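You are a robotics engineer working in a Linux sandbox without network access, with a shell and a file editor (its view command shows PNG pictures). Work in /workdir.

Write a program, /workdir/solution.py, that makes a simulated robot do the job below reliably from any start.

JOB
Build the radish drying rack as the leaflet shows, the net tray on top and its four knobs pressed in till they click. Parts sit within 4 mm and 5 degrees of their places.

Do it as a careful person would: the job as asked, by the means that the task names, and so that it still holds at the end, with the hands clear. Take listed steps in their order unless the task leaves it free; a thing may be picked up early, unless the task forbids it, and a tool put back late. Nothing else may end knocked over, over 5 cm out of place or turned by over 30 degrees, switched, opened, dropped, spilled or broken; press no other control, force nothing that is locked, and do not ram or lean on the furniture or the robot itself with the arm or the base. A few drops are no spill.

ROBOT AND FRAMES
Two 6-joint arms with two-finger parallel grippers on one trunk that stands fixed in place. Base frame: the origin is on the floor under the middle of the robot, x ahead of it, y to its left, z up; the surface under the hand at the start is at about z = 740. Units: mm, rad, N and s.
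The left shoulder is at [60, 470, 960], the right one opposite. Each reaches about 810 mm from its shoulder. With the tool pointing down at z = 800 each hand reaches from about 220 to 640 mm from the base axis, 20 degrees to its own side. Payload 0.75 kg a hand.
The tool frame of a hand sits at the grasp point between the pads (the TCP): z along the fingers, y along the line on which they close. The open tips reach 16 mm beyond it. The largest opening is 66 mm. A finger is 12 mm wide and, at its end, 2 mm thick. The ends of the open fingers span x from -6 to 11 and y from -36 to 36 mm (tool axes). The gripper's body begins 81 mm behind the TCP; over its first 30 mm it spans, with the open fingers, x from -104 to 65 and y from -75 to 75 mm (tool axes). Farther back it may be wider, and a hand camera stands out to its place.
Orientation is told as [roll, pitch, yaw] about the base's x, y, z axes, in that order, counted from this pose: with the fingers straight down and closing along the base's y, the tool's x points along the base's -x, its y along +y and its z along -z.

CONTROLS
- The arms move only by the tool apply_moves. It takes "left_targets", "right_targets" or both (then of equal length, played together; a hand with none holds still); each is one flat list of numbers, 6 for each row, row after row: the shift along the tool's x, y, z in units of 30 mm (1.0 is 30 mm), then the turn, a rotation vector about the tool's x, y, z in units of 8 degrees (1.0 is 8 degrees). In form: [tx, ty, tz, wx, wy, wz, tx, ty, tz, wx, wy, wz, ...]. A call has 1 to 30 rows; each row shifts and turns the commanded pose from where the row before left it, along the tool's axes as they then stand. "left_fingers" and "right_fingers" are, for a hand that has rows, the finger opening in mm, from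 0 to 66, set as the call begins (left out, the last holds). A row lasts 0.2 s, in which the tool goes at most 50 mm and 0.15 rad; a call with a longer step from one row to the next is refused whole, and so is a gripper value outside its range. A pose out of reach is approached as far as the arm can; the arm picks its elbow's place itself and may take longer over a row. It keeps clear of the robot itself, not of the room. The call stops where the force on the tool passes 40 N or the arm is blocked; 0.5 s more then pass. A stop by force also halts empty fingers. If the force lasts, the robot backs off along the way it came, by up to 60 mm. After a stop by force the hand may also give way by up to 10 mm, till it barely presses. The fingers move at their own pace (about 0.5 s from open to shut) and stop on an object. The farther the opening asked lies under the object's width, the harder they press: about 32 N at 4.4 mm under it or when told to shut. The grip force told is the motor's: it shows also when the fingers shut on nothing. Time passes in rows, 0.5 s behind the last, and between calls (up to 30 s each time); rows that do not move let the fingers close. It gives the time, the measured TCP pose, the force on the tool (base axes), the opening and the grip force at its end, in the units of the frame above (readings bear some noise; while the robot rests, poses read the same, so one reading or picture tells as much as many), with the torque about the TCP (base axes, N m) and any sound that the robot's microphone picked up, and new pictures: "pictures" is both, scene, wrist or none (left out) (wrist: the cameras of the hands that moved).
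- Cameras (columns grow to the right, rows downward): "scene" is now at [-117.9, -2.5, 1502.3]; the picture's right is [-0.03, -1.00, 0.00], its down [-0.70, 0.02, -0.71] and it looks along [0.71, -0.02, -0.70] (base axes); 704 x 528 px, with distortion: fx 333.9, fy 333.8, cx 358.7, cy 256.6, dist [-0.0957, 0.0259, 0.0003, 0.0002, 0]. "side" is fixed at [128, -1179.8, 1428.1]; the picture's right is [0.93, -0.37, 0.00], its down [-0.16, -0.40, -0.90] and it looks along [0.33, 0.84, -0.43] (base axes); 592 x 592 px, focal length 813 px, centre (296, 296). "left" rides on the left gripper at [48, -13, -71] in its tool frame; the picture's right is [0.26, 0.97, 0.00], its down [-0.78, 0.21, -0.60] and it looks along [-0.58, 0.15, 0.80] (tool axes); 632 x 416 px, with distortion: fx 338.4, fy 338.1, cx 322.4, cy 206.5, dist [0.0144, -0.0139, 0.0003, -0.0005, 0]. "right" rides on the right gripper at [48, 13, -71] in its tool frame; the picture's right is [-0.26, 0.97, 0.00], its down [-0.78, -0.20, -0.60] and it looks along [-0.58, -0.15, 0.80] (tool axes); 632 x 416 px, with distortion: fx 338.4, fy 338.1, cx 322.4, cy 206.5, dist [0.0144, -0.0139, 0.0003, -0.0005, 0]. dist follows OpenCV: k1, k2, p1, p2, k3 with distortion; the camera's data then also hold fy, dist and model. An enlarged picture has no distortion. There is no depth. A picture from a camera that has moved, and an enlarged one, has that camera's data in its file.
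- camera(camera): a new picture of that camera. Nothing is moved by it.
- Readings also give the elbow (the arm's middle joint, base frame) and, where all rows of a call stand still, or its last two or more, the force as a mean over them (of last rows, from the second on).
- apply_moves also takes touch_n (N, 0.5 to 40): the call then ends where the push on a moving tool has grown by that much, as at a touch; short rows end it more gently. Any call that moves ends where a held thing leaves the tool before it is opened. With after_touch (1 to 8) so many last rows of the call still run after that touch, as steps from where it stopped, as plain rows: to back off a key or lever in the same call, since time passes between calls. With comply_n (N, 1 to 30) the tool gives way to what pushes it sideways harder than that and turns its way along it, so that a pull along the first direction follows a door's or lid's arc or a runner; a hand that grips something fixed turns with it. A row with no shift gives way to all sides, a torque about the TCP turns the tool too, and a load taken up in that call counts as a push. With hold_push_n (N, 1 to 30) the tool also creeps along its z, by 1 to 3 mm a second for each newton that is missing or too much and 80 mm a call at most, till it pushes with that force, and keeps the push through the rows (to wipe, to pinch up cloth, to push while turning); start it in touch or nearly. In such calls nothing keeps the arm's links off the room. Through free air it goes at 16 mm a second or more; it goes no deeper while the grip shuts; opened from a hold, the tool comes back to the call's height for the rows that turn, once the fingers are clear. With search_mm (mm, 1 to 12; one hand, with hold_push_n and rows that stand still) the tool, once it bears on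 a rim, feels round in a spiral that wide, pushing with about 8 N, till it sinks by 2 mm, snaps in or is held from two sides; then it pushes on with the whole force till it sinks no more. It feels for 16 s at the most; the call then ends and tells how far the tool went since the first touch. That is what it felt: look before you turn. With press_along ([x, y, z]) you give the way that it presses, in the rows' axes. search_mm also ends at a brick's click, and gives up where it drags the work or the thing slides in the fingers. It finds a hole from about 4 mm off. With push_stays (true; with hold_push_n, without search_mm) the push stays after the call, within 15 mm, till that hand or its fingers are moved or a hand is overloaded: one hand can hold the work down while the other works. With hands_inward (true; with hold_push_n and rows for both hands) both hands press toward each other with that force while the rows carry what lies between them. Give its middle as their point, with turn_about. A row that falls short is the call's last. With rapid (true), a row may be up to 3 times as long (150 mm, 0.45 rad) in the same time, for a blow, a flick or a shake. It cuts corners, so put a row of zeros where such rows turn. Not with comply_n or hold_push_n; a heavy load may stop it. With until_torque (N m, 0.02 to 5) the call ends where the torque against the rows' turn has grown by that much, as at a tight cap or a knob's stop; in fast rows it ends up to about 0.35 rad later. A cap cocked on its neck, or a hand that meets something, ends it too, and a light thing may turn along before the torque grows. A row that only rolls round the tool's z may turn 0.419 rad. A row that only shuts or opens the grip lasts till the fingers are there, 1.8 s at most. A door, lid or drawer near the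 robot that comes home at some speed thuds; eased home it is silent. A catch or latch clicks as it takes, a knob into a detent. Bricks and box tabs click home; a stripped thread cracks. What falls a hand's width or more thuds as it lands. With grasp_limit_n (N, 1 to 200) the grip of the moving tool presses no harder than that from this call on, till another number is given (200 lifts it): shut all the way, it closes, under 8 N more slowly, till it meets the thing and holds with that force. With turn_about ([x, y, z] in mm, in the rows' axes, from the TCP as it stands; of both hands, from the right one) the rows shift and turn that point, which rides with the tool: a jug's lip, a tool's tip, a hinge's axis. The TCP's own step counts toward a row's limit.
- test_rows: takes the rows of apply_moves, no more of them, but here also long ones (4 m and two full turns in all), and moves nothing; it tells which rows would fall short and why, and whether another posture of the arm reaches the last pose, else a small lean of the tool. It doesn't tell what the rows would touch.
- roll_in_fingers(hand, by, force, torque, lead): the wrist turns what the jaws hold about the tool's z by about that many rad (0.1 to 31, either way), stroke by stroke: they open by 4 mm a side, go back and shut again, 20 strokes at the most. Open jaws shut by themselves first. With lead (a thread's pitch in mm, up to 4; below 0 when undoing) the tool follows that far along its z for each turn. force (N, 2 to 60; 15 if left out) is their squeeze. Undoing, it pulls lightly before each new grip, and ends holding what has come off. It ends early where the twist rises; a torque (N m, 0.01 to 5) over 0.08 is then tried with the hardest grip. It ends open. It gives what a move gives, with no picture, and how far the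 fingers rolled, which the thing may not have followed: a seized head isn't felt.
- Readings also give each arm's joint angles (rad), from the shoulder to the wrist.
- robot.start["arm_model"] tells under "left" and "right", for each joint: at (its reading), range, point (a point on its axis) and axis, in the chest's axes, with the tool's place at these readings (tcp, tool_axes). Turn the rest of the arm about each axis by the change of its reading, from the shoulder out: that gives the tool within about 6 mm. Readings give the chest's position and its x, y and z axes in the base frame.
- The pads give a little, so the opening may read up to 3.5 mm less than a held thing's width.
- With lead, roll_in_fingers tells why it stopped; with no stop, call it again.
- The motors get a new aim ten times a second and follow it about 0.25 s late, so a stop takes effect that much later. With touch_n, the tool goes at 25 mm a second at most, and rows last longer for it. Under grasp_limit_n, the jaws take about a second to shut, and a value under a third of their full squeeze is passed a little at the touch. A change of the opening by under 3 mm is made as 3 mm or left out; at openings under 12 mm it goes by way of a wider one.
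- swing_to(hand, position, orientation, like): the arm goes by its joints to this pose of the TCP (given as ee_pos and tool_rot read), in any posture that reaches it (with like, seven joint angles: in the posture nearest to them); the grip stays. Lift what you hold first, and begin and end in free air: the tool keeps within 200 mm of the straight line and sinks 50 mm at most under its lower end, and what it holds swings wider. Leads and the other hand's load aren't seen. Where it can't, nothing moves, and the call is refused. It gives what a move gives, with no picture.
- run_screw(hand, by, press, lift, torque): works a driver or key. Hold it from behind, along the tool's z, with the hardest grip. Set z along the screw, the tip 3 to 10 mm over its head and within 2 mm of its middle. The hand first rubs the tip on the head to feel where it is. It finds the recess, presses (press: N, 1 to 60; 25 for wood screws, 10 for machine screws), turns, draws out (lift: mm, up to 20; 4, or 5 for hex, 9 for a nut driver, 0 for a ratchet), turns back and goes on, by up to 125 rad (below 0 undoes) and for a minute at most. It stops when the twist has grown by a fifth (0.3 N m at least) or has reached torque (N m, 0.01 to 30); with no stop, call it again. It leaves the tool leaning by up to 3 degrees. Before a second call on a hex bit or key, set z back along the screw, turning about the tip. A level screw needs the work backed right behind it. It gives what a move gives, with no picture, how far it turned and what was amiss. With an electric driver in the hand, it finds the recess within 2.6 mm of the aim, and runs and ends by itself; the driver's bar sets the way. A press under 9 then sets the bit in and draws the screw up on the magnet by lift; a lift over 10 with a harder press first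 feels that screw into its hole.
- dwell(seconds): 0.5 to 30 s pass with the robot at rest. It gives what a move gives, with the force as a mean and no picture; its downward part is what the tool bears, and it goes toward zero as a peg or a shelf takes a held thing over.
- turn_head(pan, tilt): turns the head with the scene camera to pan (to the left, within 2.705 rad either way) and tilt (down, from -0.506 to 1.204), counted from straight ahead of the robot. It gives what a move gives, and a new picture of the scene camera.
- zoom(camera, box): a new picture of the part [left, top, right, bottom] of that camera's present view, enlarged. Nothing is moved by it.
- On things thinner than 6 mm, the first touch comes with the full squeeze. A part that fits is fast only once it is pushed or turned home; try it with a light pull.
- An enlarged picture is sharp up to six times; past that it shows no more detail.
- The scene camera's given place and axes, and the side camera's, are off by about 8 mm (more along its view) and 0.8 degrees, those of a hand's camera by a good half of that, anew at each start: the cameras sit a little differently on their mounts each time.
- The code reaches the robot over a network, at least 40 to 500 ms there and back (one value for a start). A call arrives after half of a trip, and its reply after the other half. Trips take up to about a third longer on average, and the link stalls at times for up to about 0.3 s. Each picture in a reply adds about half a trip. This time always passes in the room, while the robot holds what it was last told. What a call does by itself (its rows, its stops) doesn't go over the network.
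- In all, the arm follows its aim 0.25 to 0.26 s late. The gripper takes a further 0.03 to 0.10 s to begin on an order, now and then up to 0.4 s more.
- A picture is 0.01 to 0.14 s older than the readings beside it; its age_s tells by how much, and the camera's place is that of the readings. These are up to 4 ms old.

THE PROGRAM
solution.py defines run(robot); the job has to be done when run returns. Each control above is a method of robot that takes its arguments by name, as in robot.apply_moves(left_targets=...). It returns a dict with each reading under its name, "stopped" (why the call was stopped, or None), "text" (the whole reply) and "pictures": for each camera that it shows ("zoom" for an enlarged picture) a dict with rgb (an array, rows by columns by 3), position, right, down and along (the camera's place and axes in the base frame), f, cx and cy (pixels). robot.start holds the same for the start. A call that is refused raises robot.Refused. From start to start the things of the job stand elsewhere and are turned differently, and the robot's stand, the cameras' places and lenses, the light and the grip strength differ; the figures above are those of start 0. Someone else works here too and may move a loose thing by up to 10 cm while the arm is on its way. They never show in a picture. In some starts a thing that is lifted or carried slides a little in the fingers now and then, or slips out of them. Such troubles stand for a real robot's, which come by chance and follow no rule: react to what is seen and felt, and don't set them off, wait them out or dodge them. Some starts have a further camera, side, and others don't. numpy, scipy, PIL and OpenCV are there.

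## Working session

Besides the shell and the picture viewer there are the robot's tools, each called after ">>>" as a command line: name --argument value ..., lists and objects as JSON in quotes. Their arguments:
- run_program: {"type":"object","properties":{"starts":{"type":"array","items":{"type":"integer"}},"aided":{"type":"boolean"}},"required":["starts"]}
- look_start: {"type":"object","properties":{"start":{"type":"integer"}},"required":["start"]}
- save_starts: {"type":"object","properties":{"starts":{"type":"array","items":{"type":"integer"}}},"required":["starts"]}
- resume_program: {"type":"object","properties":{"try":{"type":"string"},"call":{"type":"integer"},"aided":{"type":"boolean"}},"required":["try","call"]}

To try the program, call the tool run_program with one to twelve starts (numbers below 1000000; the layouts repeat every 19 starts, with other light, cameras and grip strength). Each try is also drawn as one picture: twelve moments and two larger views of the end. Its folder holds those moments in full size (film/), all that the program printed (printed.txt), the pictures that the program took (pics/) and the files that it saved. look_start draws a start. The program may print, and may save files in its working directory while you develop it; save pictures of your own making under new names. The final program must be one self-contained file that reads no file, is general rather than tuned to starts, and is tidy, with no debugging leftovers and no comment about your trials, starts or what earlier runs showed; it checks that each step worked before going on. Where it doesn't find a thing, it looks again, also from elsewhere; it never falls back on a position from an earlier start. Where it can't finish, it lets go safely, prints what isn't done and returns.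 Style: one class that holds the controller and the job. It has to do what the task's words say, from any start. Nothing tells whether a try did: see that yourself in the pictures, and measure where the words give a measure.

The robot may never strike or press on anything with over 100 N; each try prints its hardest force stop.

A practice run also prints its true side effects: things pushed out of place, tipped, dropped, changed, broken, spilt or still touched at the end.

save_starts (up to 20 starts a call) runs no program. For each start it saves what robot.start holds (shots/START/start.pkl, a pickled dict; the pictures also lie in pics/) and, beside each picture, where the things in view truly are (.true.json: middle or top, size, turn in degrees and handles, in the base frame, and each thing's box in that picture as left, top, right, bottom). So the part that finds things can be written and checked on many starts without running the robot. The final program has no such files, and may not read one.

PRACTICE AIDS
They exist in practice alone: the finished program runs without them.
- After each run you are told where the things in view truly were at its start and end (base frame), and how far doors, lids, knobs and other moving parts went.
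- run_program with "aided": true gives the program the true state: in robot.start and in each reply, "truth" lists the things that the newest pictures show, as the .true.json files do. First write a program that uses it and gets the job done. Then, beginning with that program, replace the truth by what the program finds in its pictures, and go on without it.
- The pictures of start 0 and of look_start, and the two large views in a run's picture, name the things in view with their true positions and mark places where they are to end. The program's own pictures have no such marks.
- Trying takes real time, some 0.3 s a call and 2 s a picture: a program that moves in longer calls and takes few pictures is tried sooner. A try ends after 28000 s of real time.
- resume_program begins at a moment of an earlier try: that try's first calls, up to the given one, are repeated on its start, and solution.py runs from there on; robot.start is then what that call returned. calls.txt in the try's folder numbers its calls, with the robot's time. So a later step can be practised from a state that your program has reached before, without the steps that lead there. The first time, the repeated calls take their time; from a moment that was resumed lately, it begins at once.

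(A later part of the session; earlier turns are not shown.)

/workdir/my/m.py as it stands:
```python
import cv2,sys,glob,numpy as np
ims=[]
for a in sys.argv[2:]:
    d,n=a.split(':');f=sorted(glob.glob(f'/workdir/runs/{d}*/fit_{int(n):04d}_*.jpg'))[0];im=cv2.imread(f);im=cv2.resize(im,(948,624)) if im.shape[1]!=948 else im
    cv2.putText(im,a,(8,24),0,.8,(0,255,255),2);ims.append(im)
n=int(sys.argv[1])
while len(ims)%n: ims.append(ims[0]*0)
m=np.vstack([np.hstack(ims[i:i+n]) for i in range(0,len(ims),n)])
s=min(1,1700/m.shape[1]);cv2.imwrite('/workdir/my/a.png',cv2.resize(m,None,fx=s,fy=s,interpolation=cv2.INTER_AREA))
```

```bash
cd /workdir; cat src/c_vision.py src/d_parts.py
```

```text
# ---------------------------------------------------------------- pictures

TINT = np.array([[1 / 6, 1 / 6, 1 / 6], [1, -1, 0], [0, 1, -1]], np.float32)


def tint(rgb):
    """Log brightness and two log colour ratios: steps in these hardly depend on the light."""
    return np.log(np.asarray(rgb, np.float32) + 8) @ TINT.T


def make_view(picture, camera):
    """A picture without distortion, with its lens, taken from the node camera."""
    f, cx, cy = picture["f"], picture["cx"] - 0.5, picture["cy"] - 0.5
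    rgb = np.ascontiguousarray(picture["rgb"])
    lens = np.array([[f, 0, cx], [0, f, cy], [0, 0, 1]])
    if picture.get("dist") is not None:
        raw = np.array([[f, 0, cx], [0, picture.get("fy", f), cy], [0, 0, 1]])
        rgb = cv2.undistort(rgb, raw, np.asarray(picture["dist"], float), None, lens)
    rgb = cv2.GaussianBlur(rgb.astype(np.float32), (0, 0), 0.6)
    return SimpleNamespace(rgb=rgb, f=f, centre=np.array([cx, cy]), camera=camera,
                           size=np.array(rgb.shape[1::-1]))


def stitch(tiles):
    """One picture from enlarged pictures of the same camera."""
    f = max(tile["f"] for tile in tiles)
    spans = [(np.array([(0, 0), tile["rgb"].shape[1::-1]]) - (tile["cx"], tile["cy"])) * f / tile["f"] for tile in tiles]
    low, high = np.min(spans, (0, 1)), np.max(spans, (0, 1))
    size = (high - low).astype(int)
    rgb = np.zeros((size[1], size[0], 3), np.uint8)
    for tile, (corner, _) in zip(tiles, spans):
        scale = f / tile["f"]
        warp = np.c_[scale * np.eye(2), corner - low + (scale - 1) / 2]
        cv2.warpAffine(np.ascontiguousarray(tile["rgb"]), warp, tuple(size), rgb, borderMode=cv2.BORDER_TRANSPARENT)
    return {"rgb": rgb, "f": f, "cx": -low[0], "cy": -low[1]}


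def camera_pose(picture):
    axes = np.column_stack([picture["right"], picture["down"], picture["along"]])
    return pose(picture["position"], Rotation.from_matrix(axes).as_matrix())


def project(view, points):
    """Pixels of points in the base frame; what lies behind the camera falls far outside."""
    local = carry(inverse(world(view.camera)), points)
    pixels = view.centre + view.f * local[..., :2] / np.maximum(local[..., 2:], 1e-3)
    return np.where(local[..., 2:] > 5, pixels, -1e4)


def sight_rays(view, pixels):
    local = np.c_[(pixels - view.centre) / view.f, np.ones(len(pixels))]
    return unit(local @ world(view.camera)[:3, :3].T)


def inside(view, pixels, margin=3):
    return np.all((pixels > margin) & (pixels < view.size - 1 - margin), axis=-1)


def sample(image, pixels):
    """Values of an image at a two-dimensional array of pixels."""
    return cv2.remap(image, pixels.astype(np.float32), None, cv2.INTER_LINEAR,
                     borderMode=cv2.BORDER_REPLICATE)


def visible_edges(view, things, wanted, pitch=6):
    """For each wanted thing, the edge points that should show in a view and the step across each."""
    eye = place_of(view.camera)
    found = []
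    for thing in wanted:
        T = world(thing)
        points, tangents = outline(thing.shape, carry(inverse(T), eye), pitch / view.f)
        pixels = project(view, carry(T, points))
        keep = inside(view, pixels)
        if keep.any():
            along = unit(project(view, carry(T, (points + 0.1 * tangents)[keep])) - pixels[keep])
            found.append((thing, points[keep], pixels[keep], along[:, ::-1] * (1, -1),
                          np.linalg.norm(carry(T, points[keep]) - eye, axis=1)))
    if not found:
        return []
    pixels, across, distance = (np.concatenate([f[k] for f in found]) for k in (2, 3, 4))
    clear = cast(things, eye, sight_rays(view, pixels))[0] > distance - 1.0
    rays = sight_rays(view, np.concatenate([pixels[clear] + k * across[clear] for k in (-1.6, 1.6, -0.4, 0.4)]))
    reach, material, normal, owner = cast(things, eye, rays)
    material[(owner < 0) & (np.abs(eye + reach[:, None] * rays)[:, :2].max(1) > 900)] = ROOM
    looks = tint(COLOURS[material] * (0.62 + 0.38 * normal[:, 2:].clip(0, 1))).reshape(4, -1, 3)
    steps = np.zeros((len(pixels), 3), np.float32)
    step = looks[1] - looks[0]
    alone = np.linalg.norm(looks[3] - looks[2] - step, axis=1) < 0.1 + 0.25 * np.linalg.norm(step, axis=1)
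    plain = (material.reshape(4, -1)[0] == BAMBOO) & (material.reshape(4, -1)[1] == BAMBOO)
    steps[clear] = step * (alone & ~plain)[:, None]
    groups, first = [], 0
    for thing, points, _, normals, _ in found:
        step = steps[first:first + len(points)]
        first += len(points)
        keep = np.linalg.norm(step, axis=1) > 0.16
        trust = np.ones_like(step)  # where the colours differ clearly, brightness counts little
        trust[:, 0] = np.interp(np.linalg.norm(step[:, 1:], axis=1), (0.25, 0.45), (1, 0.2))
        if keep.any():
            groups.append(SimpleNamespace(view=view, thing=thing, points=points[keep], across=normals[keep],
                                          step=(step * trust)[keep], trust=trust[keep, None]))
    return groups


def edge_pixels(group):
    return project(group.view, carry(world(group.thing), group.points))


def find_edges(group, reach):
    """Looks across each edge for its step, up to reach pixels off; sets where, and how surely."""
    pixels, count = edge_pixels(group), len(group.points)
    offsets = np.arange(-reach - 3, reach + 4)
    along = group.across[:, None, ::-1] * (1, -1)
    line = pixels[:, None] + offsets[:, None] * group.across[:, None]
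    profile = sum(sample(group.view.rgb, line + k * along) for k in (-1.5, 0, 1.5)) / 3
    looks, size = tint(profile), np.linalg.norm(group.step, axis=1)[:, None]
    change = group.trust * (looks[:, 4:] + looks[:, 3:-1] - looks[:, 1:-3] - looks[:, :-4]) / 2
    match = np.einsum("nsc,nc->ns", change, group.step) / size
    score = match * (match / np.maximum(np.linalg.norm(change, axis=2), 1e-6)).clip(0) ** 2 / size
    peak = (score[:, 1:-1] >= score[:, :-2]) & (score[:, 1:-1] >= score[:, 2:])
    score = np.minimum(score[:, 1:-1] * peak, 0.7) / 0.7
    best = (score * (1 - 0.5 * np.abs(offsets[3:-3]) / (reach + 1))).argmax(1)
    every = np.arange(count)
    window = profile[every[:, None], best[:, None] + np.arange(7)]
    slope = np.einsum("nsc,nc->ns", np.diff(window, axis=1), window[:, 5] - window[:, 1])
    slope = (slope - 0.3 * slope[:, 1:5].max(1, keepdims=True)).clip(0) * (0, 1, 1, 1, 1, 0)
    offset = offsets[best + 3] + slope @ (np.arange(6) - 2.5) / np.maximum(slope.sum(1), 1e-6)
    group.found = pixels + offset[:, None] * group.across
    group.weight = np.where(score[every, best] > 0.25, score[every, best], 0) * inside(group.view, group.found)


def edge_motion(group, nodes):
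    """How the edge pixels move with a small twist of each node: points x 2 x 6 per node."""
    camera = world(group.view.camera)
    points = carry(world(group.thing), group.points)
    x, y, z = carry(inverse(camera), points).T
    lens = np.stack([np.c_[1 / z, 0 * z, -x / z ** 2], np.c_[0 * z, 1 / z, -y / z ** 2]], 1)
    lens = group.view.f * lens @ camera[:3, :3].T
    motion = np.zeros((len(points), 2, 6 * len(nodes)))
    for k, node in enumerate(nodes):
        sign = (node in lineage(group.thing)) - (node in lineage(group.view.camera))
        if sign:
            T = world(node)
            shift = sign * lens @ T[:3, :3]
            motion[:, :, 6 * k:6 * k + 3] = shift
            motion[:, :, 6 * k + 3:6 * k + 6] = np.cross(carry(inverse(T), points)[:, None], shift)
    return motion


def edge_gaps(group):
    return np.einsum("nc,nc->n", group.found - edge_pixels(group), group.across)


def likely_steps(groups, nodes, sigma, count=3):
    """Searches the nodes' doubt for the twists that lay the most edges on steps in the pictures."""
    skip = max(1, sum(len(g.points) for g in groups) // 250)
    motion = np.concatenate([edge_motion(g, nodes)[::skip] for g in groups]) * sigma
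    _, strength, ways = np.linalg.svd(motion.reshape(-1, len(sigma)), full_matrices=False)
    strength = strength[:3] / np.sqrt(len(motion))
    if strength[0] < 2:
        return [np.zeros(len(sigma))]
    cell = max(2.5, (np.prod(np.maximum(5 * strength, 2.5)) / 6000) ** (1 / 3))
    axes = [np.arange(-int(2.6 * s / cell), int(2.6 * s / cell) + 1) * cell / max(s, 1e-6) for s in strength]
    grid = np.array(list(itertools.product(*axes)))
    grid = grid[np.linalg.norm(grid, axis=1) < 3.0]
    shifts = np.einsum("nck,gk->ngc", motion @ ways[:3].T, grid)
    score, first, blurred = np.zeros(len(grid)), 0, {}
    for g in groups:
        if id(g.view) not in blurred:
            blurred[id(g.view)] = tint(cv2.GaussianBlur(g.view.rgb, (0, 0), cell / 2.5))
        pixels, step, across = edge_pixels(g)[::skip], g.step[::skip], g.across[::skip, None]
        at = pixels[:, None] + shifts[first:first + len(pixels)]
        first += len(pixels)
        looks = blurred[id(g.view)]
        change = g.trust[::skip] * (sample(looks, at + cell * across) - sample(looks, at - cell * across))
        size = np.linalg.norm(step, axis=1)[:, None]
        match = np.einsum("ngc,nc->ng", change, step) / size
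        score += ((match / np.maximum(0.6 * size, np.linalg.norm(change, axis=2))).clip(0) ** 2).sum(0)
    score *= 1 - 0.02 * (grid ** 2).sum(1)
    steps = []
    while len(steps) < count and score.max() > 0:
        best = score.argmax()
        steps.append(grid[best] @ ways[:3] * sigma)
        apart = np.linalg.norm((grid - grid[best]) * strength, axis=1) > 3 * cell
        score = score * apart * (score > 0.75 * score[best])
    return steps or [np.zeros(len(sigma))]


def refine(groups, nodes, priors, sigma, reaches):
    """Draws the nodes' poses onto the edges found, with ever shorter reach."""
    information = np.eye(len(sigma))
    for reach in reaches:
        for group in groups:
            find_edges(group, reach)
        slopes = np.concatenate([np.einsum("nck,nc->nk", edge_motion(g, nodes), g.across) for g in groups])
        slopes *= sigma
        sure = np.concatenate([g.weight for g in groups])
        gaps = np.concatenate([edge_gaps(g) for g in groups])
        off = np.concatenate([untwist(inverse(prior) @ n.T) for n, prior in zip(nodes, priors)]) / sigma
        step = np.zeros(len(sigma))
        for scale in (0.6, 0.4, 0.3, 0.3):
            weight = sure / (1 + ((gaps - slopes @ step) / (scale * reach)) ** 2) ** 2 / (1 + reach / 2) ** 2
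            information = slopes.T @ (weight[:, None] * slopes) + np.eye(len(sigma))
            step = np.linalg.solve(information, slopes.T @ (weight * gaps) - off)
        for k, node in enumerate(nodes):
            node.T = node.T @ twist((step * sigma)[6 * k:6 * k + 6])
    return np.sqrt(np.diag(np.linalg.inv(information))) * sigma


def agreement(groups, things=None, within=1.3):
    """The share of these things' (or all) edge points that lie on edges found, and their number."""
    good = [(g.weight > 0) & (np.abs(edge_gaps(g)) < within) for g in groups if things is None or g.thing in things]
    good = np.concatenate(good + [np.zeros(0, bool)])
    return (good.mean() if len(good) else 0.0), len(good)


def fit(views, things, free, wanted=None, search=True):
    """Moves the free nodes, pairs of node and spread, till the wanted things lie on the pictures.

    Gives the edges with what was found for them, and the doubt that is left for each node.
    """
    nodes, sigma = [node for node, _ in free], np.concatenate([s for _, s in free])
    priors = [node.T for node in nodes]

    def edges(pitch):
        return [g for v in views for g in visible_edges(v, things, things if wanted is None else wanted, pitch)]

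    groups = edges(10)
    if not groups:
        return [], sigma.reshape(-1, 6)
    results = []
    for step in likely_steps(groups, nodes, sigma) if search else [0 * sigma]:
        for k, node in enumerate(nodes):
            node.T = priors[k] @ twist(step[6 * k:6 * k + 6])
        refine(groups, nodes, priors, sigma, (10, 7, 4, 3))
        results.append((agreement(groups)[0], [node.T for node in nodes]))
    for node, T in zip(nodes, max(results, key=lambda result: result[0])[1]):
        node.T = T
    groups = edges(6)
    if not groups:
        return [], sigma.reshape(-1, 6)
    return groups, refine(groups, nodes, priors, sigma, (5, 3, 2, 2)).reshape(-1, 6)


# ---------------------------------------------------------------- the kit

TRAY_HEIGHT, POST_BODY, PEG = 32.0, 58.0, 12.0
TIER = TRAY_HEIGHT + POST_BODY
WALL_TOP, FLOOR_TOP = 27.1, 7.7
POST_RADIUS, KNOB_RADIUS, KNOB_HEAD = 9.47, 11.65, 19.15
CORNERS = [np.array([x, y, TRAY_HEIGHT]) for x in (-110, 110) for y in (-68, 68)]
HOLES = [np.array([x, 0, 16.0]) for x in range(-120, 121, 48)]
FLOORS = {"drip tray": METAL, "slatted tray": BAMBOO, "net tray": NET}
TRAYS = list(FLOORS)
COUNTS = {"post": 8, "knob": 4, "board": 2} | dict.fromkeys(TRAYS, 1)
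WIDTHS = {"post": 2 * POST_RADIUS, "knob": 2 * KNOB_RADIUS} | dict.fromkeys(TRAYS, 8.0)
WEIGHTS = {"post": 0.15, "knob": 0.1} | dict.fromkeys(TRAYS, 2.0)  # N; the table bears the rest of the drip tray
LOWER_PEG = [(0, -11.8, BAMBOO), (4.7, -11.8, BAMBOO), (5.9, -10.6, BAMBOO)]


def tray_shape(floor):
    bush = [(0, 0, BROWN), (13.42, 0, BROWN), (13.42, 31.8, BROWN), (7.7, 31.8, BROWN),
            (6.15, 30.5, HOLE), (6.15, 18.8, HOLE), (0, 18.8, HOLE)]
    walls = [block((-101, 101), (y - 4, y + 4), (4.1, WALL_TOP), BAMBOO) for y in (-68, 68)]
    walls += [block((x - 4, x + 4), (-59, 59), (4.1, WALL_TOP), BAMBOO) for x in (-110, 110)]
    bands = [band for x, y, _ in CORNERS for band in lathe(bush, x, y)]
    if floor != BAMBOO:
        return shape(bands, walls + [block((-106, 106), (-64, 64), (4, FLOOR_TOP), floor)])
    slats = [block((x - 5.9, x + 5.9), (-64, 64), (4.85, FLOOR_TOP), floor) for x in 17.63 * np.arange(-5, 6)]
    return shape(bands, walls, fine=slats)


def post_shape():
    half = LOWER_PEG + [(5.9, 0, BAMBOO), (POST_RADIUS, 0, BAMBOO)]
    return shape(lathe(half + [(r, POST_BODY - z, m) for r, z, m in half[::-1]]))


def knob_shape():
    head = [(5.9, 0), (10.9, 0), (KNOB_RADIUS, 3.6), (KNOB_RADIUS, 14.15), (9.05, KNOB_HEAD), (0, KNOB_HEAD)]
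    return shape(lathe(LOWER_PEG + [(r, z, RED) for r, z in head]))


def board_shape():
    holes = [band for x, _, z in HOLES for band in lathe([(6.43, z + 0.05, HOLE), (0, z + 0.05, HOLE)], x)]
    return shape(holes, [block((-142, 142), (-20, 20), (0, 16), BOARD)])


def skin(form, pitch=7.0):
    """Points spread over a shape's edges and round faces."""
    points = [np.linspace(a, b, int(np.linalg.norm(b - a) / pitch) + 2) for a, b in [*form.lines, *form.details]]
    for x, y, r0, z0, r1, z1, _ in form.bands:
        for r, z in np.linspace((r0, z0), (r1, z1), int(abs(z1 - z0) / pitch) + 2):
            phi = np.linspace(0, 2 * np.pi, int(r) + 2)
            points.append(np.c_[x + r * np.cos(phi), y + r * np.sin(phi), np.full(len(phi), z)])
    points = np.concatenate(points)
    points = points[np.argsort(-points[:, 2], kind="stable")]
    return points[np.unique(np.round(points / 5), axis=0, return_index=True)[1]]


SHAPES = {kind: tray_shape(floor) for kind, floor in FLOORS.items()}
SHAPES.update({"post": post_shape(), "knob": knob_shape(), "board": board_shape()})
SKINS = {kind: skin(form) for kind, form in SHAPES.items()}
SKINS["board"] = np.r_[SKINS["board"], [(x, y, 16) for x in range(-135, 136, 9) for y in (-14, -7, 0, 7, 14)]]
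BOXES = {kind: block(*zip(form.low, form.high), DARK) for kind, form in SHAPES.items()}


def part(kind, T, parent=None):
    """A part; trays and boards have their origin underneath, posts and knobs above the lower peg."""
    return frame(T, parent, SHAPES[kind], kind=kind)


def of_kind(things, *kinds):
    return [thing for thing in things if thing.kind in kinds]


def skins(things):
    return np.concatenate([np.zeros((0, 3))] + [carry(world(thing), SKINS[thing.kind]) for thing in things])


def foot(thing):
    """The point of a part that meets its seat first."""
    return np.zeros(3) if thing.kind in TRAYS else -PEG * UP


def grip_on(post):
    """The point on the axis of a post in a hand at which it is held."""
    return inverse(post.T)[2, 3] * UP


def fastener(tray):
    """The kind of part that goes into a tray's corners."""
    return "knob" if tray.kind == TRAYS[-1] else "post"


def rack(T, tiers):
    """The parts of a rack that stands at T and is built up to so many trays, the top one last."""
    things = [part(TRAYS[0], T)]
    for kind in TRAYS[1:tiers]:
        below = things[-1]
        things += [part("post", pose(corner), below) for corner in CORNERS] + [part(kind, pose(TIER * UP), below)]
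    return things


def laid(place, heading):
    """The pose of a post or knob that lies with its top toward heading."""
    return pose(place, about_z(heading) @ about_y(np.pi / 2))


def resting_poses(kind, spot):
    """Poses in which a part lies at a spot on the table."""
    if kind in TRAYS:
        return [pose(spot, about_z(turn)) for turn in np.radians((90, 45, 135, 0))]
    return [laid(spot + WIDTHS[kind] / 2 * UP, heading) for heading in np.radians((180, 90, -90, 0))]


def set_down(kind, T):
    """The pose T, raised or lowered till the part touches the table."""
    return shifted(T, (TABLE_Z - carry(T, SKINS[kind])[:, 2].min()) * UP)


def top_tray(things, base):
    return max(of_kind(family(things, base), *TRAYS), key=lambda tray: TRAYS.index(tray.kind))


def standing_in(things, tray, corner):
    """The post or knob in a tray's corner, or None."""
    return next((t for t in things if t.parent is tray and np.linalg.norm(t.T[:3, 3] - corner) < 10), None)


def is_lying(thing):
    return abs(world(thing)[2, 2]) < 0.7


def leeway(thing, shift, turn):
    """The spread of a thing that may have shifted and turned on what it rests on."""
    return spread((0, shift, shift), (4 * turn, 0, 0)) if is_lying(thing) else spread((shift, shift, 0), (0, 0, turn))
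```

```bash
cd /workdir; cat src/dd_search.py src/f_room.py src/g_plans.py
```

```text
# ---------------------------------------------------------------- finding the parts

CELL = 4.0
PLAN = np.stack(np.meshgrid(np.arange(170, 960, CELL), np.arange(-800, 801, CELL), indexing="ij"), -1)
MIDDLE = (np.abs(PLAN[..., 0] - 520) < 240) & (np.abs(PLAN[..., 1]) < 520)
LOOKS = np.array([(0, 0, 0), (-0.1, 0.35, 0.5), (-0.25, 0.46, 0.42), (-0.3, 0.42, 0.28), (-0.6, 0.5, 0.45),
                  (0.05, 0.17, 0.12), (-0.15, -0.41, 0.46), (-0.25, 1.0, 0.16), (-0.55, 0.17, 0.12)], np.float32)
LOOK_SPREAD = np.array([0.25, 0.11, 0.1], np.float32)
WOOD = [BAMBOO, BROWN, BOARD, HOLE]


def plan_pixels(view, height):
    """Where the cells of the plan, at a height above the table, lie in a view."""
    return project(view, np.dstack([PLAN, np.full(PLAN.shape[:2], TABLE_Z + height)]))


def balance(view):
    """Adds to a view its tints, told against the table's."""
    looks, pixels = tint(cv2.GaussianBlur(view.rgb, (0, 0), 0.8)), plan_pixels(view, 0)
    middle = sample(looks, pixels)[MIDDLE & inside(view, pixels)]
    bluer = middle[:, 1:].sum(1) <= np.percentile(middle[:, 1:].sum(1), 50)
    view.looks = looks - np.median(middle[bluer], axis=0)
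    return view


def materials_at(view, pixels):
    """For each of an array of pixels, the share in which it looks like each material."""
    gaps = (((sample(view.looks, pixels)[:, :, None] - LOOKS) / LOOK_SPREAD) ** 2).sum(-1)
    shares = np.exp((gaps.min(-1, keepdims=True) - gaps) / 2)
    return shares / shares.sum(-1, keepdims=True) * inside(view, pixels)[..., None]


def table_cells(view):
    """The cells of the plan that show the bare table, and all that lie on the table."""
    bare = materials_at(view, plan_pixels(view, 0))[..., TABLE] > 0.5
    _, patches = cv2.connectedComponents(grown(~grown(~bare, 10), 10).astype(np.uint8))
    top = np.isin(patches, patches[MIDDLE]) & (patches > 0)
    rim = cv2.convexHull(np.argwhere(top)[:, ::-1].astype(np.int32))
    return bare, cv2.fillConvexPoly(np.zeros(top.shape, np.uint8), rim, 1) > 0


def grown(mask, by, cell=CELL):
    return cv2.distanceTransform((~mask).astype(np.uint8), cv2.DIST_L2, 3) <= by / cell


def covered(view, things, height):
    """The cells of the plan that these things cover in the view."""
    rays = sight_rays(view, plan_pixels(view, height).reshape(-1, 2))
    return (cast(things, place_of(view.camera), rays)[3] >= 0).reshape(PLAN.shape[:2])


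def clutter(view, things, bare):
    """The cells of the plan that show something large besides the table and these things."""
    return grown(~grown(bare | covered(view, things, 0), 28), 28)


def material_plan(view, things, height):
    """The materials' shares at a height above the table, apart from these things."""
    return materials_at(view, plan_pixels(view, height)) * ~covered(view, things, height)[..., None]


def best_outline(layers, table):
    """The pose on the table that best fits a pattern of rectangular bands, each (plan, outer, inner half sizes)."""
    cells = np.stack(np.meshgrid(*[CELL * np.arange(-46, 47)] * 2, indexing="ij"), -1)
    best = (-np.inf, None)
    for angle in np.radians(np.arange(-90, 90, 5)):
        local, score = np.abs(cells @ about_z(angle)[:2, :2]), 10.0 * table
        for plan, outer, inner in layers:
            band = (np.all(local < outer, -1) & ~np.all(local < inner, -1)).astype(np.float32)
            score += cv2.filter2D(plan.astype(np.float32), -1, band / band.sum(), borderType=cv2.BORDER_CONSTANT)
        place = PLAN.reshape(-1, 2)[score.argmax()]
        best = max(best, (score.max(), pose((*place, TABLE_Z), about_z(angle))), key=lambda b: b[0])
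    return best[1]


def seek_tray(view, things, table, kind, height):
    """The likeliest pose on the table above which this tray stands at a height."""
    plan = material_plan(view, things, height + 22)
    wood = plan[..., [BAMBOO, BROWN]].sum(-1)
    floor = plan[..., {METAL: [METAL, DARK], BAMBOO: WOOD, NET: [NET]}[FLOORS[kind]]].sum(-1)
    return best_outline([(wood, (115, 73), (105, 63)), (floor, (92, 50), 0), (-0.4 * wood, (148, 106), (138, 96))], table)


def seek_board(view, things, table):
    plan = material_plan(view, things, 16)
    wood = plan[..., WOOD].sum(-1) - 0.5 * plan[..., BAMBOO] + 0.5 * plan[..., [METAL, DARK]].sum(-1)  # it may glare
    layers = [(wood, (142, 19), 0), (0.5 * (plan[..., TABLE] - wood), (168, 46), (156, 34))]
    return best_outline(layers, ~grown(~table, 40))


def likeliest(view, things, guesses):
    """Of guesses, each a list of things, the one that makes the scene most like the view."""
    extent = project(view, skins(sum(guesses, [])))
    low, high = extent.min(0).clip(0, view.size), extent.max(0).clip(0, view.size) + 1
    step = max(1.5, np.sqrt(np.prod(high - low) / 6000))
    pixels = np.mgrid[low[0]:high[0]:step, low[1]:high[1]:step].reshape(2, -1).T
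    eye, rays = place_of(view.camera), sight_rays(view, pixels)
    seen = sample(view.looks, pixels[None])[0]
    depth, behind, _, _ = cast(things, eye, rays)
    misses = []
    for guess in guesses:
        reach, material, _, owner = cast(guess, eye, rays)
        material = np.where((owner >= 0) & (reach < depth + 3), material, behind)
        misses.append(np.minimum((((seen - LOOKS[material]) / LOOK_SPREAD) ** 2).sum(1), 16).sum())
    return guesses[int(np.argmin(misses))]


def borne_out(view, things, guess):
    """Draws a guess, whose first thing bears the others, onto the view; tells whether its edges are there."""
    groups, _ = fit([view], things + guess, [(guess[0], leeway(guess[0], 6, 3))], wanted=guess)
    share, count = agreement(groups)
    return share > 0.55 and count > 8


def sharpest(view, things, guesses):
    """Of guesses, each a list of things that are well placed, the one with which most edges are found."""
    scores = []
    for guess in guesses:
        groups = visible_edges(view, things + guess, things + guess, 3)
        for group in groups:
            find_edges(group, 2)
        share, count = agreement(groups, within=1.8)
        scores.append((share - 0.45) * count)
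    return guesses[int(np.argmax(scores))]


def occupants(view, things, holder, kind, seats, choose):
    """The posts or knobs that stand in a holder's seats; choose tells which of some guesses is best."""
    guesses = [part(kind, pose(seat), holder) for seat in seats]
    present = list(guesses)
    for guess in sorted(guesses, key=lambda g: -place_of(g)[0]) * 2:
        present = [other for other in present if other is not guess]
        present += choose(view, things + present, [[], [guess]])
    return present


def find_trays(view, table, kinds):
    """The trays of these kinds: stacked on their posts as far as the rack is built, or loose."""
    things = []
    for tier, kind in reversed(list(enumerate(TRAYS))):
        if kind not in kinds or of_kind(things, kind):
            continue
        guesses = [[part(kind, seek_tray(view, things, table, kind, 0))]]
        if tier:
            guesses.append(rack(seek_tray(view, things, table, kind, tier * TIER), tier + 1))
        guesses = [guess for guess in guesses if borne_out(view, things, guess)]
        if guesses:
            things += likeliest(view, things, guesses)
    return things


def find_board(view, things, table, known):
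    """One more peg board with its posts, or nothing; at a known pose it may also be hidden."""
    def with_posts(board):
        return [board] + occupants(view, things + [board], board, "post", HOLES, likeliest)

    sought, guesses = seek_board(view, things, table), []
    known = [T for T in known if all(np.linalg.norm((T - b.T)[:3, 3]) > 120 for b in of_kind(things, "board"))]
    for k, T in enumerate(known + [sought @ pose((shift, 0, 0)) for shift in (0, -48, 48)]):
        board = part("board", T)
        if borne_out(view, things, with_posts(board)):
            guesses.append(with_posts(board))
        elif k < len(known):
            guesses.append(with_posts(part("board", T)))
    return likeliest(view, things, guesses + [[]]) if guesses else []


def find_kit(view, table, kinds, boards):
    """The trays of these kinds and the boards, last seen at these poses, with the posts and knobs that stand in them."""
    things = find_trays(view, table, kinds)
    for _ in range(COUNTS["board"]):
        things += find_board(view, things, table, boards)
    for base in of_kind(things, TRAYS[0]):
        top = top_tray(things, base)
        things += occupants(view, things, top, fastener(top), CORNERS, sharpest)
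    return things


def strange_patches(view, things, materials, least):
    """Rays to the patches of these materials, over least mm², that the things do not account for; largest first."""
    eye = place_of(view.camera)
    step = 3.0 * view.f / (1.3 * (eye[2] - TABLE_Z))
    pixels = np.mgrid[0:view.size[0]:step, 0:view.size[1]:step].T
    expected = cast(things, eye, sight_rays(view, pixels.reshape(-1, 2)))[1].reshape(pixels.shape[:2])
    strange = materials_at(view, pixels)[..., materials].sum(-1) > 0.6
    strange &= ~grown(np.isin(expected, materials), 4.5, 3.0)
    _, _, stats, centres = cv2.connectedComponentsWithStats(strange.astype(np.uint8))
    areas = 9 * stats[:, cv2.CC_STAT_AREA]
    return sight_rays(view, step * centres[[k for k in np.argsort(-areas) if k and least < areas[k] < 25 * least]])


def find_stray(view, things, table, kind):
    """One more post or knob that lies on the table, a tray or a board, or nothing."""
    materials, middle, least = ([RED], 7.0, 90) if kind == "knob" else (WOOD, POST_BODY / 2, 250)
    eye, radius = place_of(view.camera), WIDTHS[kind] / 2
    levels = {0, 16} | {round(place_of(tray)[2] - TABLE_Z + FLOOR_TOP) for tray in of_kind(things, *TRAYS)}
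    for ray in strange_patches(view, things, materials, least):
        guesses = [[]]
        for level in levels:
            place = eye + ray * (TABLE_Z + level + radius - eye[2]) / ray[2]
            below = cast(things, place, unit(np.array([(0.3, 0.2, -1), (-0.3, -0.2, -1), (0.2, -0.3, -1)])))[0].min()
            if np.abs(PLAN[table] - place[:2]).max(1).min() < CELL and below < 1.07 * radius + 5:
                guesses += [[part(kind, laid(place, heading) @ pose((0, 0, -middle)))]
                            for heading in np.radians(np.arange(0, 360, 20))]
                if kind == "knob":
                    guesses.append([part(kind, pose(place + (KNOB_HEAD - radius) * UP, TOOL_DOWN))])
        found = likeliest(view, things, guesses) if guesses[1:] else []
        if found and borne_out(view, things, found):
            return found
    return []


# ---------------------------------------------------------------- room to move

SAFE_GAP = 25.0
PLATFORM = np.array([(x, y, z) for y in range(-700, 701, 14)
                     for x, z in ((190, 790), (190, 820), (190, 850), (160, 850), (130, 850), (100, 850))], float)


def obstacles(things, fence):
    """Points that the arms keep clear of."""
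    return np.concatenate([PLATFORM, fence, skins(things)])


def fence_round(cells):
    """Points that wall in these cells of the plan, as far as they lie at the back of the table."""
    rim = PLAN[cells & grown(~cells, CELL) & (PLAN[..., 0] > 600)][::3]
    return np.concatenate([np.c_[rim, np.full(len(rim), TABLE_Z + height)] for height in range(10, 280, 24)])


def clearance(arm, q, points, width, load=None, low=False):
    """The least gap between the arm at q, with its load, and the points or the table; if low, the tips may near that."""
    T = hand_pose(arm, q)
    solids = [(solid, T) for solid in HAND_BODY]
    for side, finger in zip((-1, 1), arm.fingers):
        solids += [(solid, T @ pose((0, side * width / 2, 0))) for solid in finger.shape.solids]
    gaps = [carry(P, edges)[..., 2].min() - TABLE_Z for (_, edges, _), P in solids]
    if low:
        gaps[len(HAND_BODY):] = [13 + 3.3 * gap for gap in gaps[len(HAND_BODY):]]
    if load is not None:
        solids.append((BOXES[load.kind], T @ load.T))
        gaps.append(carry(T @ load.T, SKINS[load.kind])[:, 2].min() - TABLE_Z)
    elbow, wrist = arm.shoulder + elbow_and_wrist(q)
    along = ((points - elbow) @ (wrist - elbow) / FOREARM ** 2).clip(0, 1)
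    gaps.append(np.linalg.norm(points - elbow - np.outer(along, wrist - elbow), axis=1).min() - 45)
    points = points[np.linalg.norm(points - T[:3, 3], axis=1) < 280]
    if len(points):
        for (planes, _, _), P in solids:
            normals = planes[:, :3] @ P[:3, :3].T
            gaps.append((normals @ points.T + (planes[:, 3] - normals @ P[:3, 3])[:, None]).max(0).min())
    return min(gaps)


def raised(arm, q, level, pull):
    """The joints for the same hand, lifted to a level and drawn toward the shoulder, further if need be."""
    T = hand_pose(arm, q)
    inward = unit((arm.shoulder - T[:3, 3]) * (1, 1, 0))
    for more in range(0, 200, 30):
        found = joints_for(arm, shifted(T, max(0, level - T[2, 3]) * UP + (pull + more) * inward))
        if found is not None:
            return found
    return q


def route(arm, goal, points):
    """A path of joint vectors to goal, as low and direct as the points allow; None if all would touch."""
    def gap(q):
        return clearance(arm, q, points, arm.width, arm.held)

    ends = [(hand_pose(arm, q)[:3, 3], gap(q)) for q in (arm.q, goal)]
    low = min(place[2] for place, _ in ends)
    detours = sorted(itertools.product(range(0, 361, 40), (0, 70, 140)), key=lambda d: d[0] + 1.3 * d[1])
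    best, best_lack = None, 0.7 * SAFE_GAP
    for lift, pull in detours:
        stops = [arm.q] + [raised(arm, q, low + lift, pull) for q in (arm.q, goal)] + [goal]
        lack = 0.0
        for q in (q for a, b in zip(stops, stops[1:]) for q in joint_line(a, b, 22, eased=False)):
            place = hand_pose(arm, q)[:3, 3]
            wanted = min([SAFE_GAP] + [free + 0.2 * np.linalg.norm(place - end) - 3 for end, free in ends])
            found = gap(q)
            lack = max(lack, SAFE_GAP * (wanted - found) / max(wanted, 4.0))
            if lack >= best_lack:
                break
        if lack < best_lack:
            best, best_lack = stops, lack
        if lack <= 0:
            break
    if best is None:
        return None
    return [q for a, b in zip(best, best[1:]) if np.abs(a - b).max() > 1e-4 for q in joint_line(a, b)] + [goal]


# ---------------------------------------------------------------- grips and plans

BACK_OFF, HOVER = 45.0, 24.0
SPINS = [pose(turn=about_z(angle)) for angle in np.radians(np.arange(0, 360, 15))]
TCP, FINGERTIP = np.zeros(3), np.array([6, 0, 16.2])
FAIR_COST = 5.0
DICE = np.random.default_rng(0)


def alike(kind, T):
    """The poses in which a part looks as it does at T."""
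    return [T @ spin for spin in (SPINS[::12] if kind in TRAYS else SPINS)]


def pinch(place, heading, tilt, room):
    """The hand that pinches at place and reaches no farther than room below it; tilt in degrees."""
    R = leaning(heading, tilt)
    corner = max(-R[2, 0] * (x - 1.5) for x in (-5, 9))
    return pose(place, R) @ pose((-1.5, 0, -max(2.0, 16.2 + (room - corner) / R[2, 2])))


def opening_for(load):
    """How wide the fingers open round a load that has its pose in the hand."""
    if load.kind in TRAYS:
        return 28.0
    return min(66.0, 2 * np.abs(carry(load.T, SKINS[load.kind])[:, 1]).max() + (19 if load.kind == "post" else 13))


def grasps(thing, makeshift):
    """Ways to take a thing where it is: for each, its cost and the hand poses that give the same hold.

    Makeshift ways pinch a knob askew; they serve only to lay it elsewhere.
    """
    T, kind = world(thing), thing.kind
    if kind in TRAYS:
        walls = [((x, 68 * s, WALL_TOP), 0, (x / 40) ** 2) for s in (-1, 1) for x in (0, -30, 30, -60, 60)]
        walls += [((110 * s, y, WALL_TOP), np.pi / 2, 0.6 + (y / 40) ** 2) for s in (-1, 1) for y in (0, -30, 30)]
        return [(cost + abs(tilt) / 40, [T @ pinch(place, heading + flip, tilt, WALL_TOP - FLOOR_TOP - 3)])
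                for place, heading, cost in walls for flip in (0, np.pi) for tilt in (0, 12, -12, 24, -24, 36, -33, 44)]
    if is_lying(thing):
        ways = [(0, 9.5 if kind == "knob" else 42, tilt) for tilt in (-38, -33, -25, -12, 0, 12, 25, 33, 39, 45, 50, 54)]
        if kind == "knob" and makeshift:
            ways += [(skew, 9.5 if abs(skew) < 60 else 3.7, tilt)
                     for skew in range(-75, 91, 15) if skew for tilt in (0, 25, 39, 45, 50)]
        return [(FAIR_COST * (skew != 0),
                 [pinch(carry(T, middle * UP), bearing(T[:, 2]) + np.radians(skew) + flip, tilt, WIDTHS[kind] / 2 - 2.2)])
                for skew, middle, tilt in ways for flip in (0, np.pi)]
    height = 9.5 if kind == "knob" else 46
    T = T if T[2, 2] > 0 else T @ pose(KNOB_HEAD * UP, TOOL_DOWN)
    return [(abs(tilt - 20) / 40, [T @ spin @ pinch(height * UP, 0, tilt, height - 2.2) for spin in SPINS])
            for tilt in (0, 10, 18, 26, 34, 42, 50, -20, -35)]


def posture_cost(q):
    room = np.minimum(q - JOINT_LOW, JOINT_HIGH - q)
    return (0.06 / (room + 0.04)).sum() + 0.3 * abs(q[3]) + 0.05 * abs(q[5])


def best_station(arm, poses, points, load, whim=0.0):
    """Of the hand poses for taking or leaving a load, the cheapest that can be come to and left: (cost, pose).

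    With some whim it is not always the same one.
    """
    reachable, opening = [], opening_for(load) if load else 0
    for T in poses:
        if T[2, 2] > 0.25 or np.linalg.norm(T[:3, 3] - arm.shoulder) > 800:
            continue
        joints = []
        for P in (T, shifted(T, HOVER * UP), T @ pose(-BACK_OFF * UP)):
            joints.append(joints_for(arm, P, 0.035))
            if joints[-1] is None:
                break
        else:
            strain = max(0.0, (shoulder_load(joints[0], load) - EASY_LOAD) / 700) ** 2
            glare = 4 * max(0.0, (T @ arm.camera.T)[2, 2] + 0.25)  # a camera that looks upward sees little
            reachable.append((max(map(posture_cost, joints)) + strain + glare + whim * DICE.random(), T, joints))
    best = (np.inf, None)
    for cost, T, (at, above, behind) in sorted(reachable, key=lambda r: r[0]):
        if cost >= best[0]:
            break
        gap = clearance(arm, at, points, opening, low=True)
        if gap > 3:
            gap = min(gap, clearance(arm, behind, points, opening), clearance(arm, above, points, opening) + 3)
        if gap > 3:
            best = min(best, (cost + max(0.0, 12 / gap - 0.6), T), key=lambda b: b[0])
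    return best


def best_leaving(arm, kind, hold, goal, points, whim=0.0):
    """The cheapest hand pose for leaving a part at goal, given its pose in the hand: (cost, pose)."""
    return best_station(arm, [T @ inverse(hold) for T in alike(kind, goal)], points, part(kind, hold), whim)


def takings(arms, thing, points, makeshift=False):
    """The ways to take a thing that are open among these points, each with cost, arm and hold; the cheapest first."""
    holders = [arm for arm in arms if arm.held is thing]
    ways = [SimpleNamespace(cost=0.0, thing=thing, arm=arm, hold=thing.T) for arm in holders]
    for (cost, poses), arm in itertools.product([] if holders else grasps(thing, makeshift), arms):
        more, T = best_station(arm, poses, points, part(thing.kind, inverse(poses[0]) @ world(thing)))
        if T is not None:
            ways.append(SimpleNamespace(cost=cost + more, thing=thing, arm=arm, hold=inverse(T) @ world(thing)))
    return sorted(ways, key=lambda way: way.cost)


def best_move(ways, goal, points, whim=0.0):
    """Of the ways to take a thing, the cheapest for leaving it at goal; with some whim, not always the same one."""
    best = SimpleNamespace(cost=np.inf)
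    for way in ways:
        cost = way.cost + whim * DICE.random()
        if cost < best.cost:
            cost += best_leaving(way.arm, way.thing.kind, way.hold, goal, points)[0]
        if cost < best.cost:
            best = SimpleNamespace(**vars(way) | {"cost": cost})
    return best


def gap_around(T, points):
    """How far the points stay, seen from above, from a tray at T."""
    beyond = np.abs(carry(inverse(T), points)[:, :2]) - SHAPES[TRAYS[0]].high[:2]
    return np.linalg.norm(beyond.clip(0), axis=1).min(initial=1000)


def sweep(start, goal, step):
    """The poses of a tray that slides from start to goal by the shorter turn, step mm apart at its corners."""
    turn = wrap(2 * (bearing(goal[:, 0]) - bearing(start[:, 0]))) / 2
    shift = goal[:3, 3] - start[:3, 3]
    count = int((np.linalg.norm(shift) + 130 * abs(turn)) / step) + 2
    return [pose(start[:3, 3] + share * shift, about_z(share * turn) @ start[:3, :3]) for share in np.linspace(0, 1, count)]


def in_the_way(poses, points, gap):
    """Whether a tray that goes through these poses comes nearer to the points than gap, and than it starts."""
    gaps = [gap_around(T, points) for T in poses]
    return min(gaps) < min(gap, gaps[0] - 0.5) or gaps[-1] < gap


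def best_slide(ways, goal, points):
    """Of the ways to take a tray, the cheapest for sliding it to goal."""
    best = SimpleNamespace(cost=np.inf)
    for way in ways:
        cost = way.cost
        for T in sweep(world(way.thing), goal, 50)[:0:-1]:
            if cost < best.cost:
                more = best_station(way.arm, [T @ inverse(way.hold)], points, part(way.thing.kind, way.hold))[0]
                cost = max(cost, way.cost + more)
        if cost < best.cost:
            best = SimpleNamespace(**vars(way) | {"cost": cost})
    return best


def site_cost(arms, T, points):
    """How awkward it is to build the rack at T among these points."""
    corners, gap = carry(T, CORNERS), gap_around(T, points)
    reach = np.min([np.linalg.norm((corners - arm.shoulder)[:, :2], axis=1) for arm in arms], axis=0).max()
    if gap < 8 or reach > 690:
        return np.inf
    return max(0, reach - 590) / 25 + max(0, 390 - corners[:, 0].min()) / 30 + max(0, 70 / gap - 1.5)


def building_costs(arms, T, ways, points):
    """The costs of bringing each tray, given the ways to take it, and each knob to a rack at T."""
    built = rack(T, len(TRAYS))
    for kind in TRAYS[::-1]:
        level = built.index(of_kind(built, kind)[0])
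        if kind in ways:
            bring = best_move if level else best_slide
            yield bring(ways[kind], world(built[level]), np.r_[points, skins(built[:level])]).cost
    hold = inverse(pinch(9.5 * UP, 0, 65, 9))
    for corner in CORNERS:
        goal = world(built[-1]) @ pose(corner)
        yield min(best_leaving(arm, "knob", hold, goal, np.r_[points, skins(built)])[0] for arm in arms)


def same_stand(A, B):
    """Whether trays at these poses stand alike."""
    return np.abs(np.sort(carry(A, CORNERS), 0) - np.sort(carry(B, CORNERS), 0)).max() < 15


def ordered_corners(tray):
    """A tray's corners, the two on the left first and of each two the far one first."""
    corners = sorted(CORNERS, key=lambda corner: -carry(world(tray), corner)[1])
    return [corner for two in (corners[:2], corners[2:]) for corner in sorted(two, key=lambda c: -carry(world(tray), c)[0])]
```

```bash
cd /workdir; python my/m.py 2 070_start99:408 070_start94:449 070_start97:600 070_start99:759
```

```text
(no output)
```

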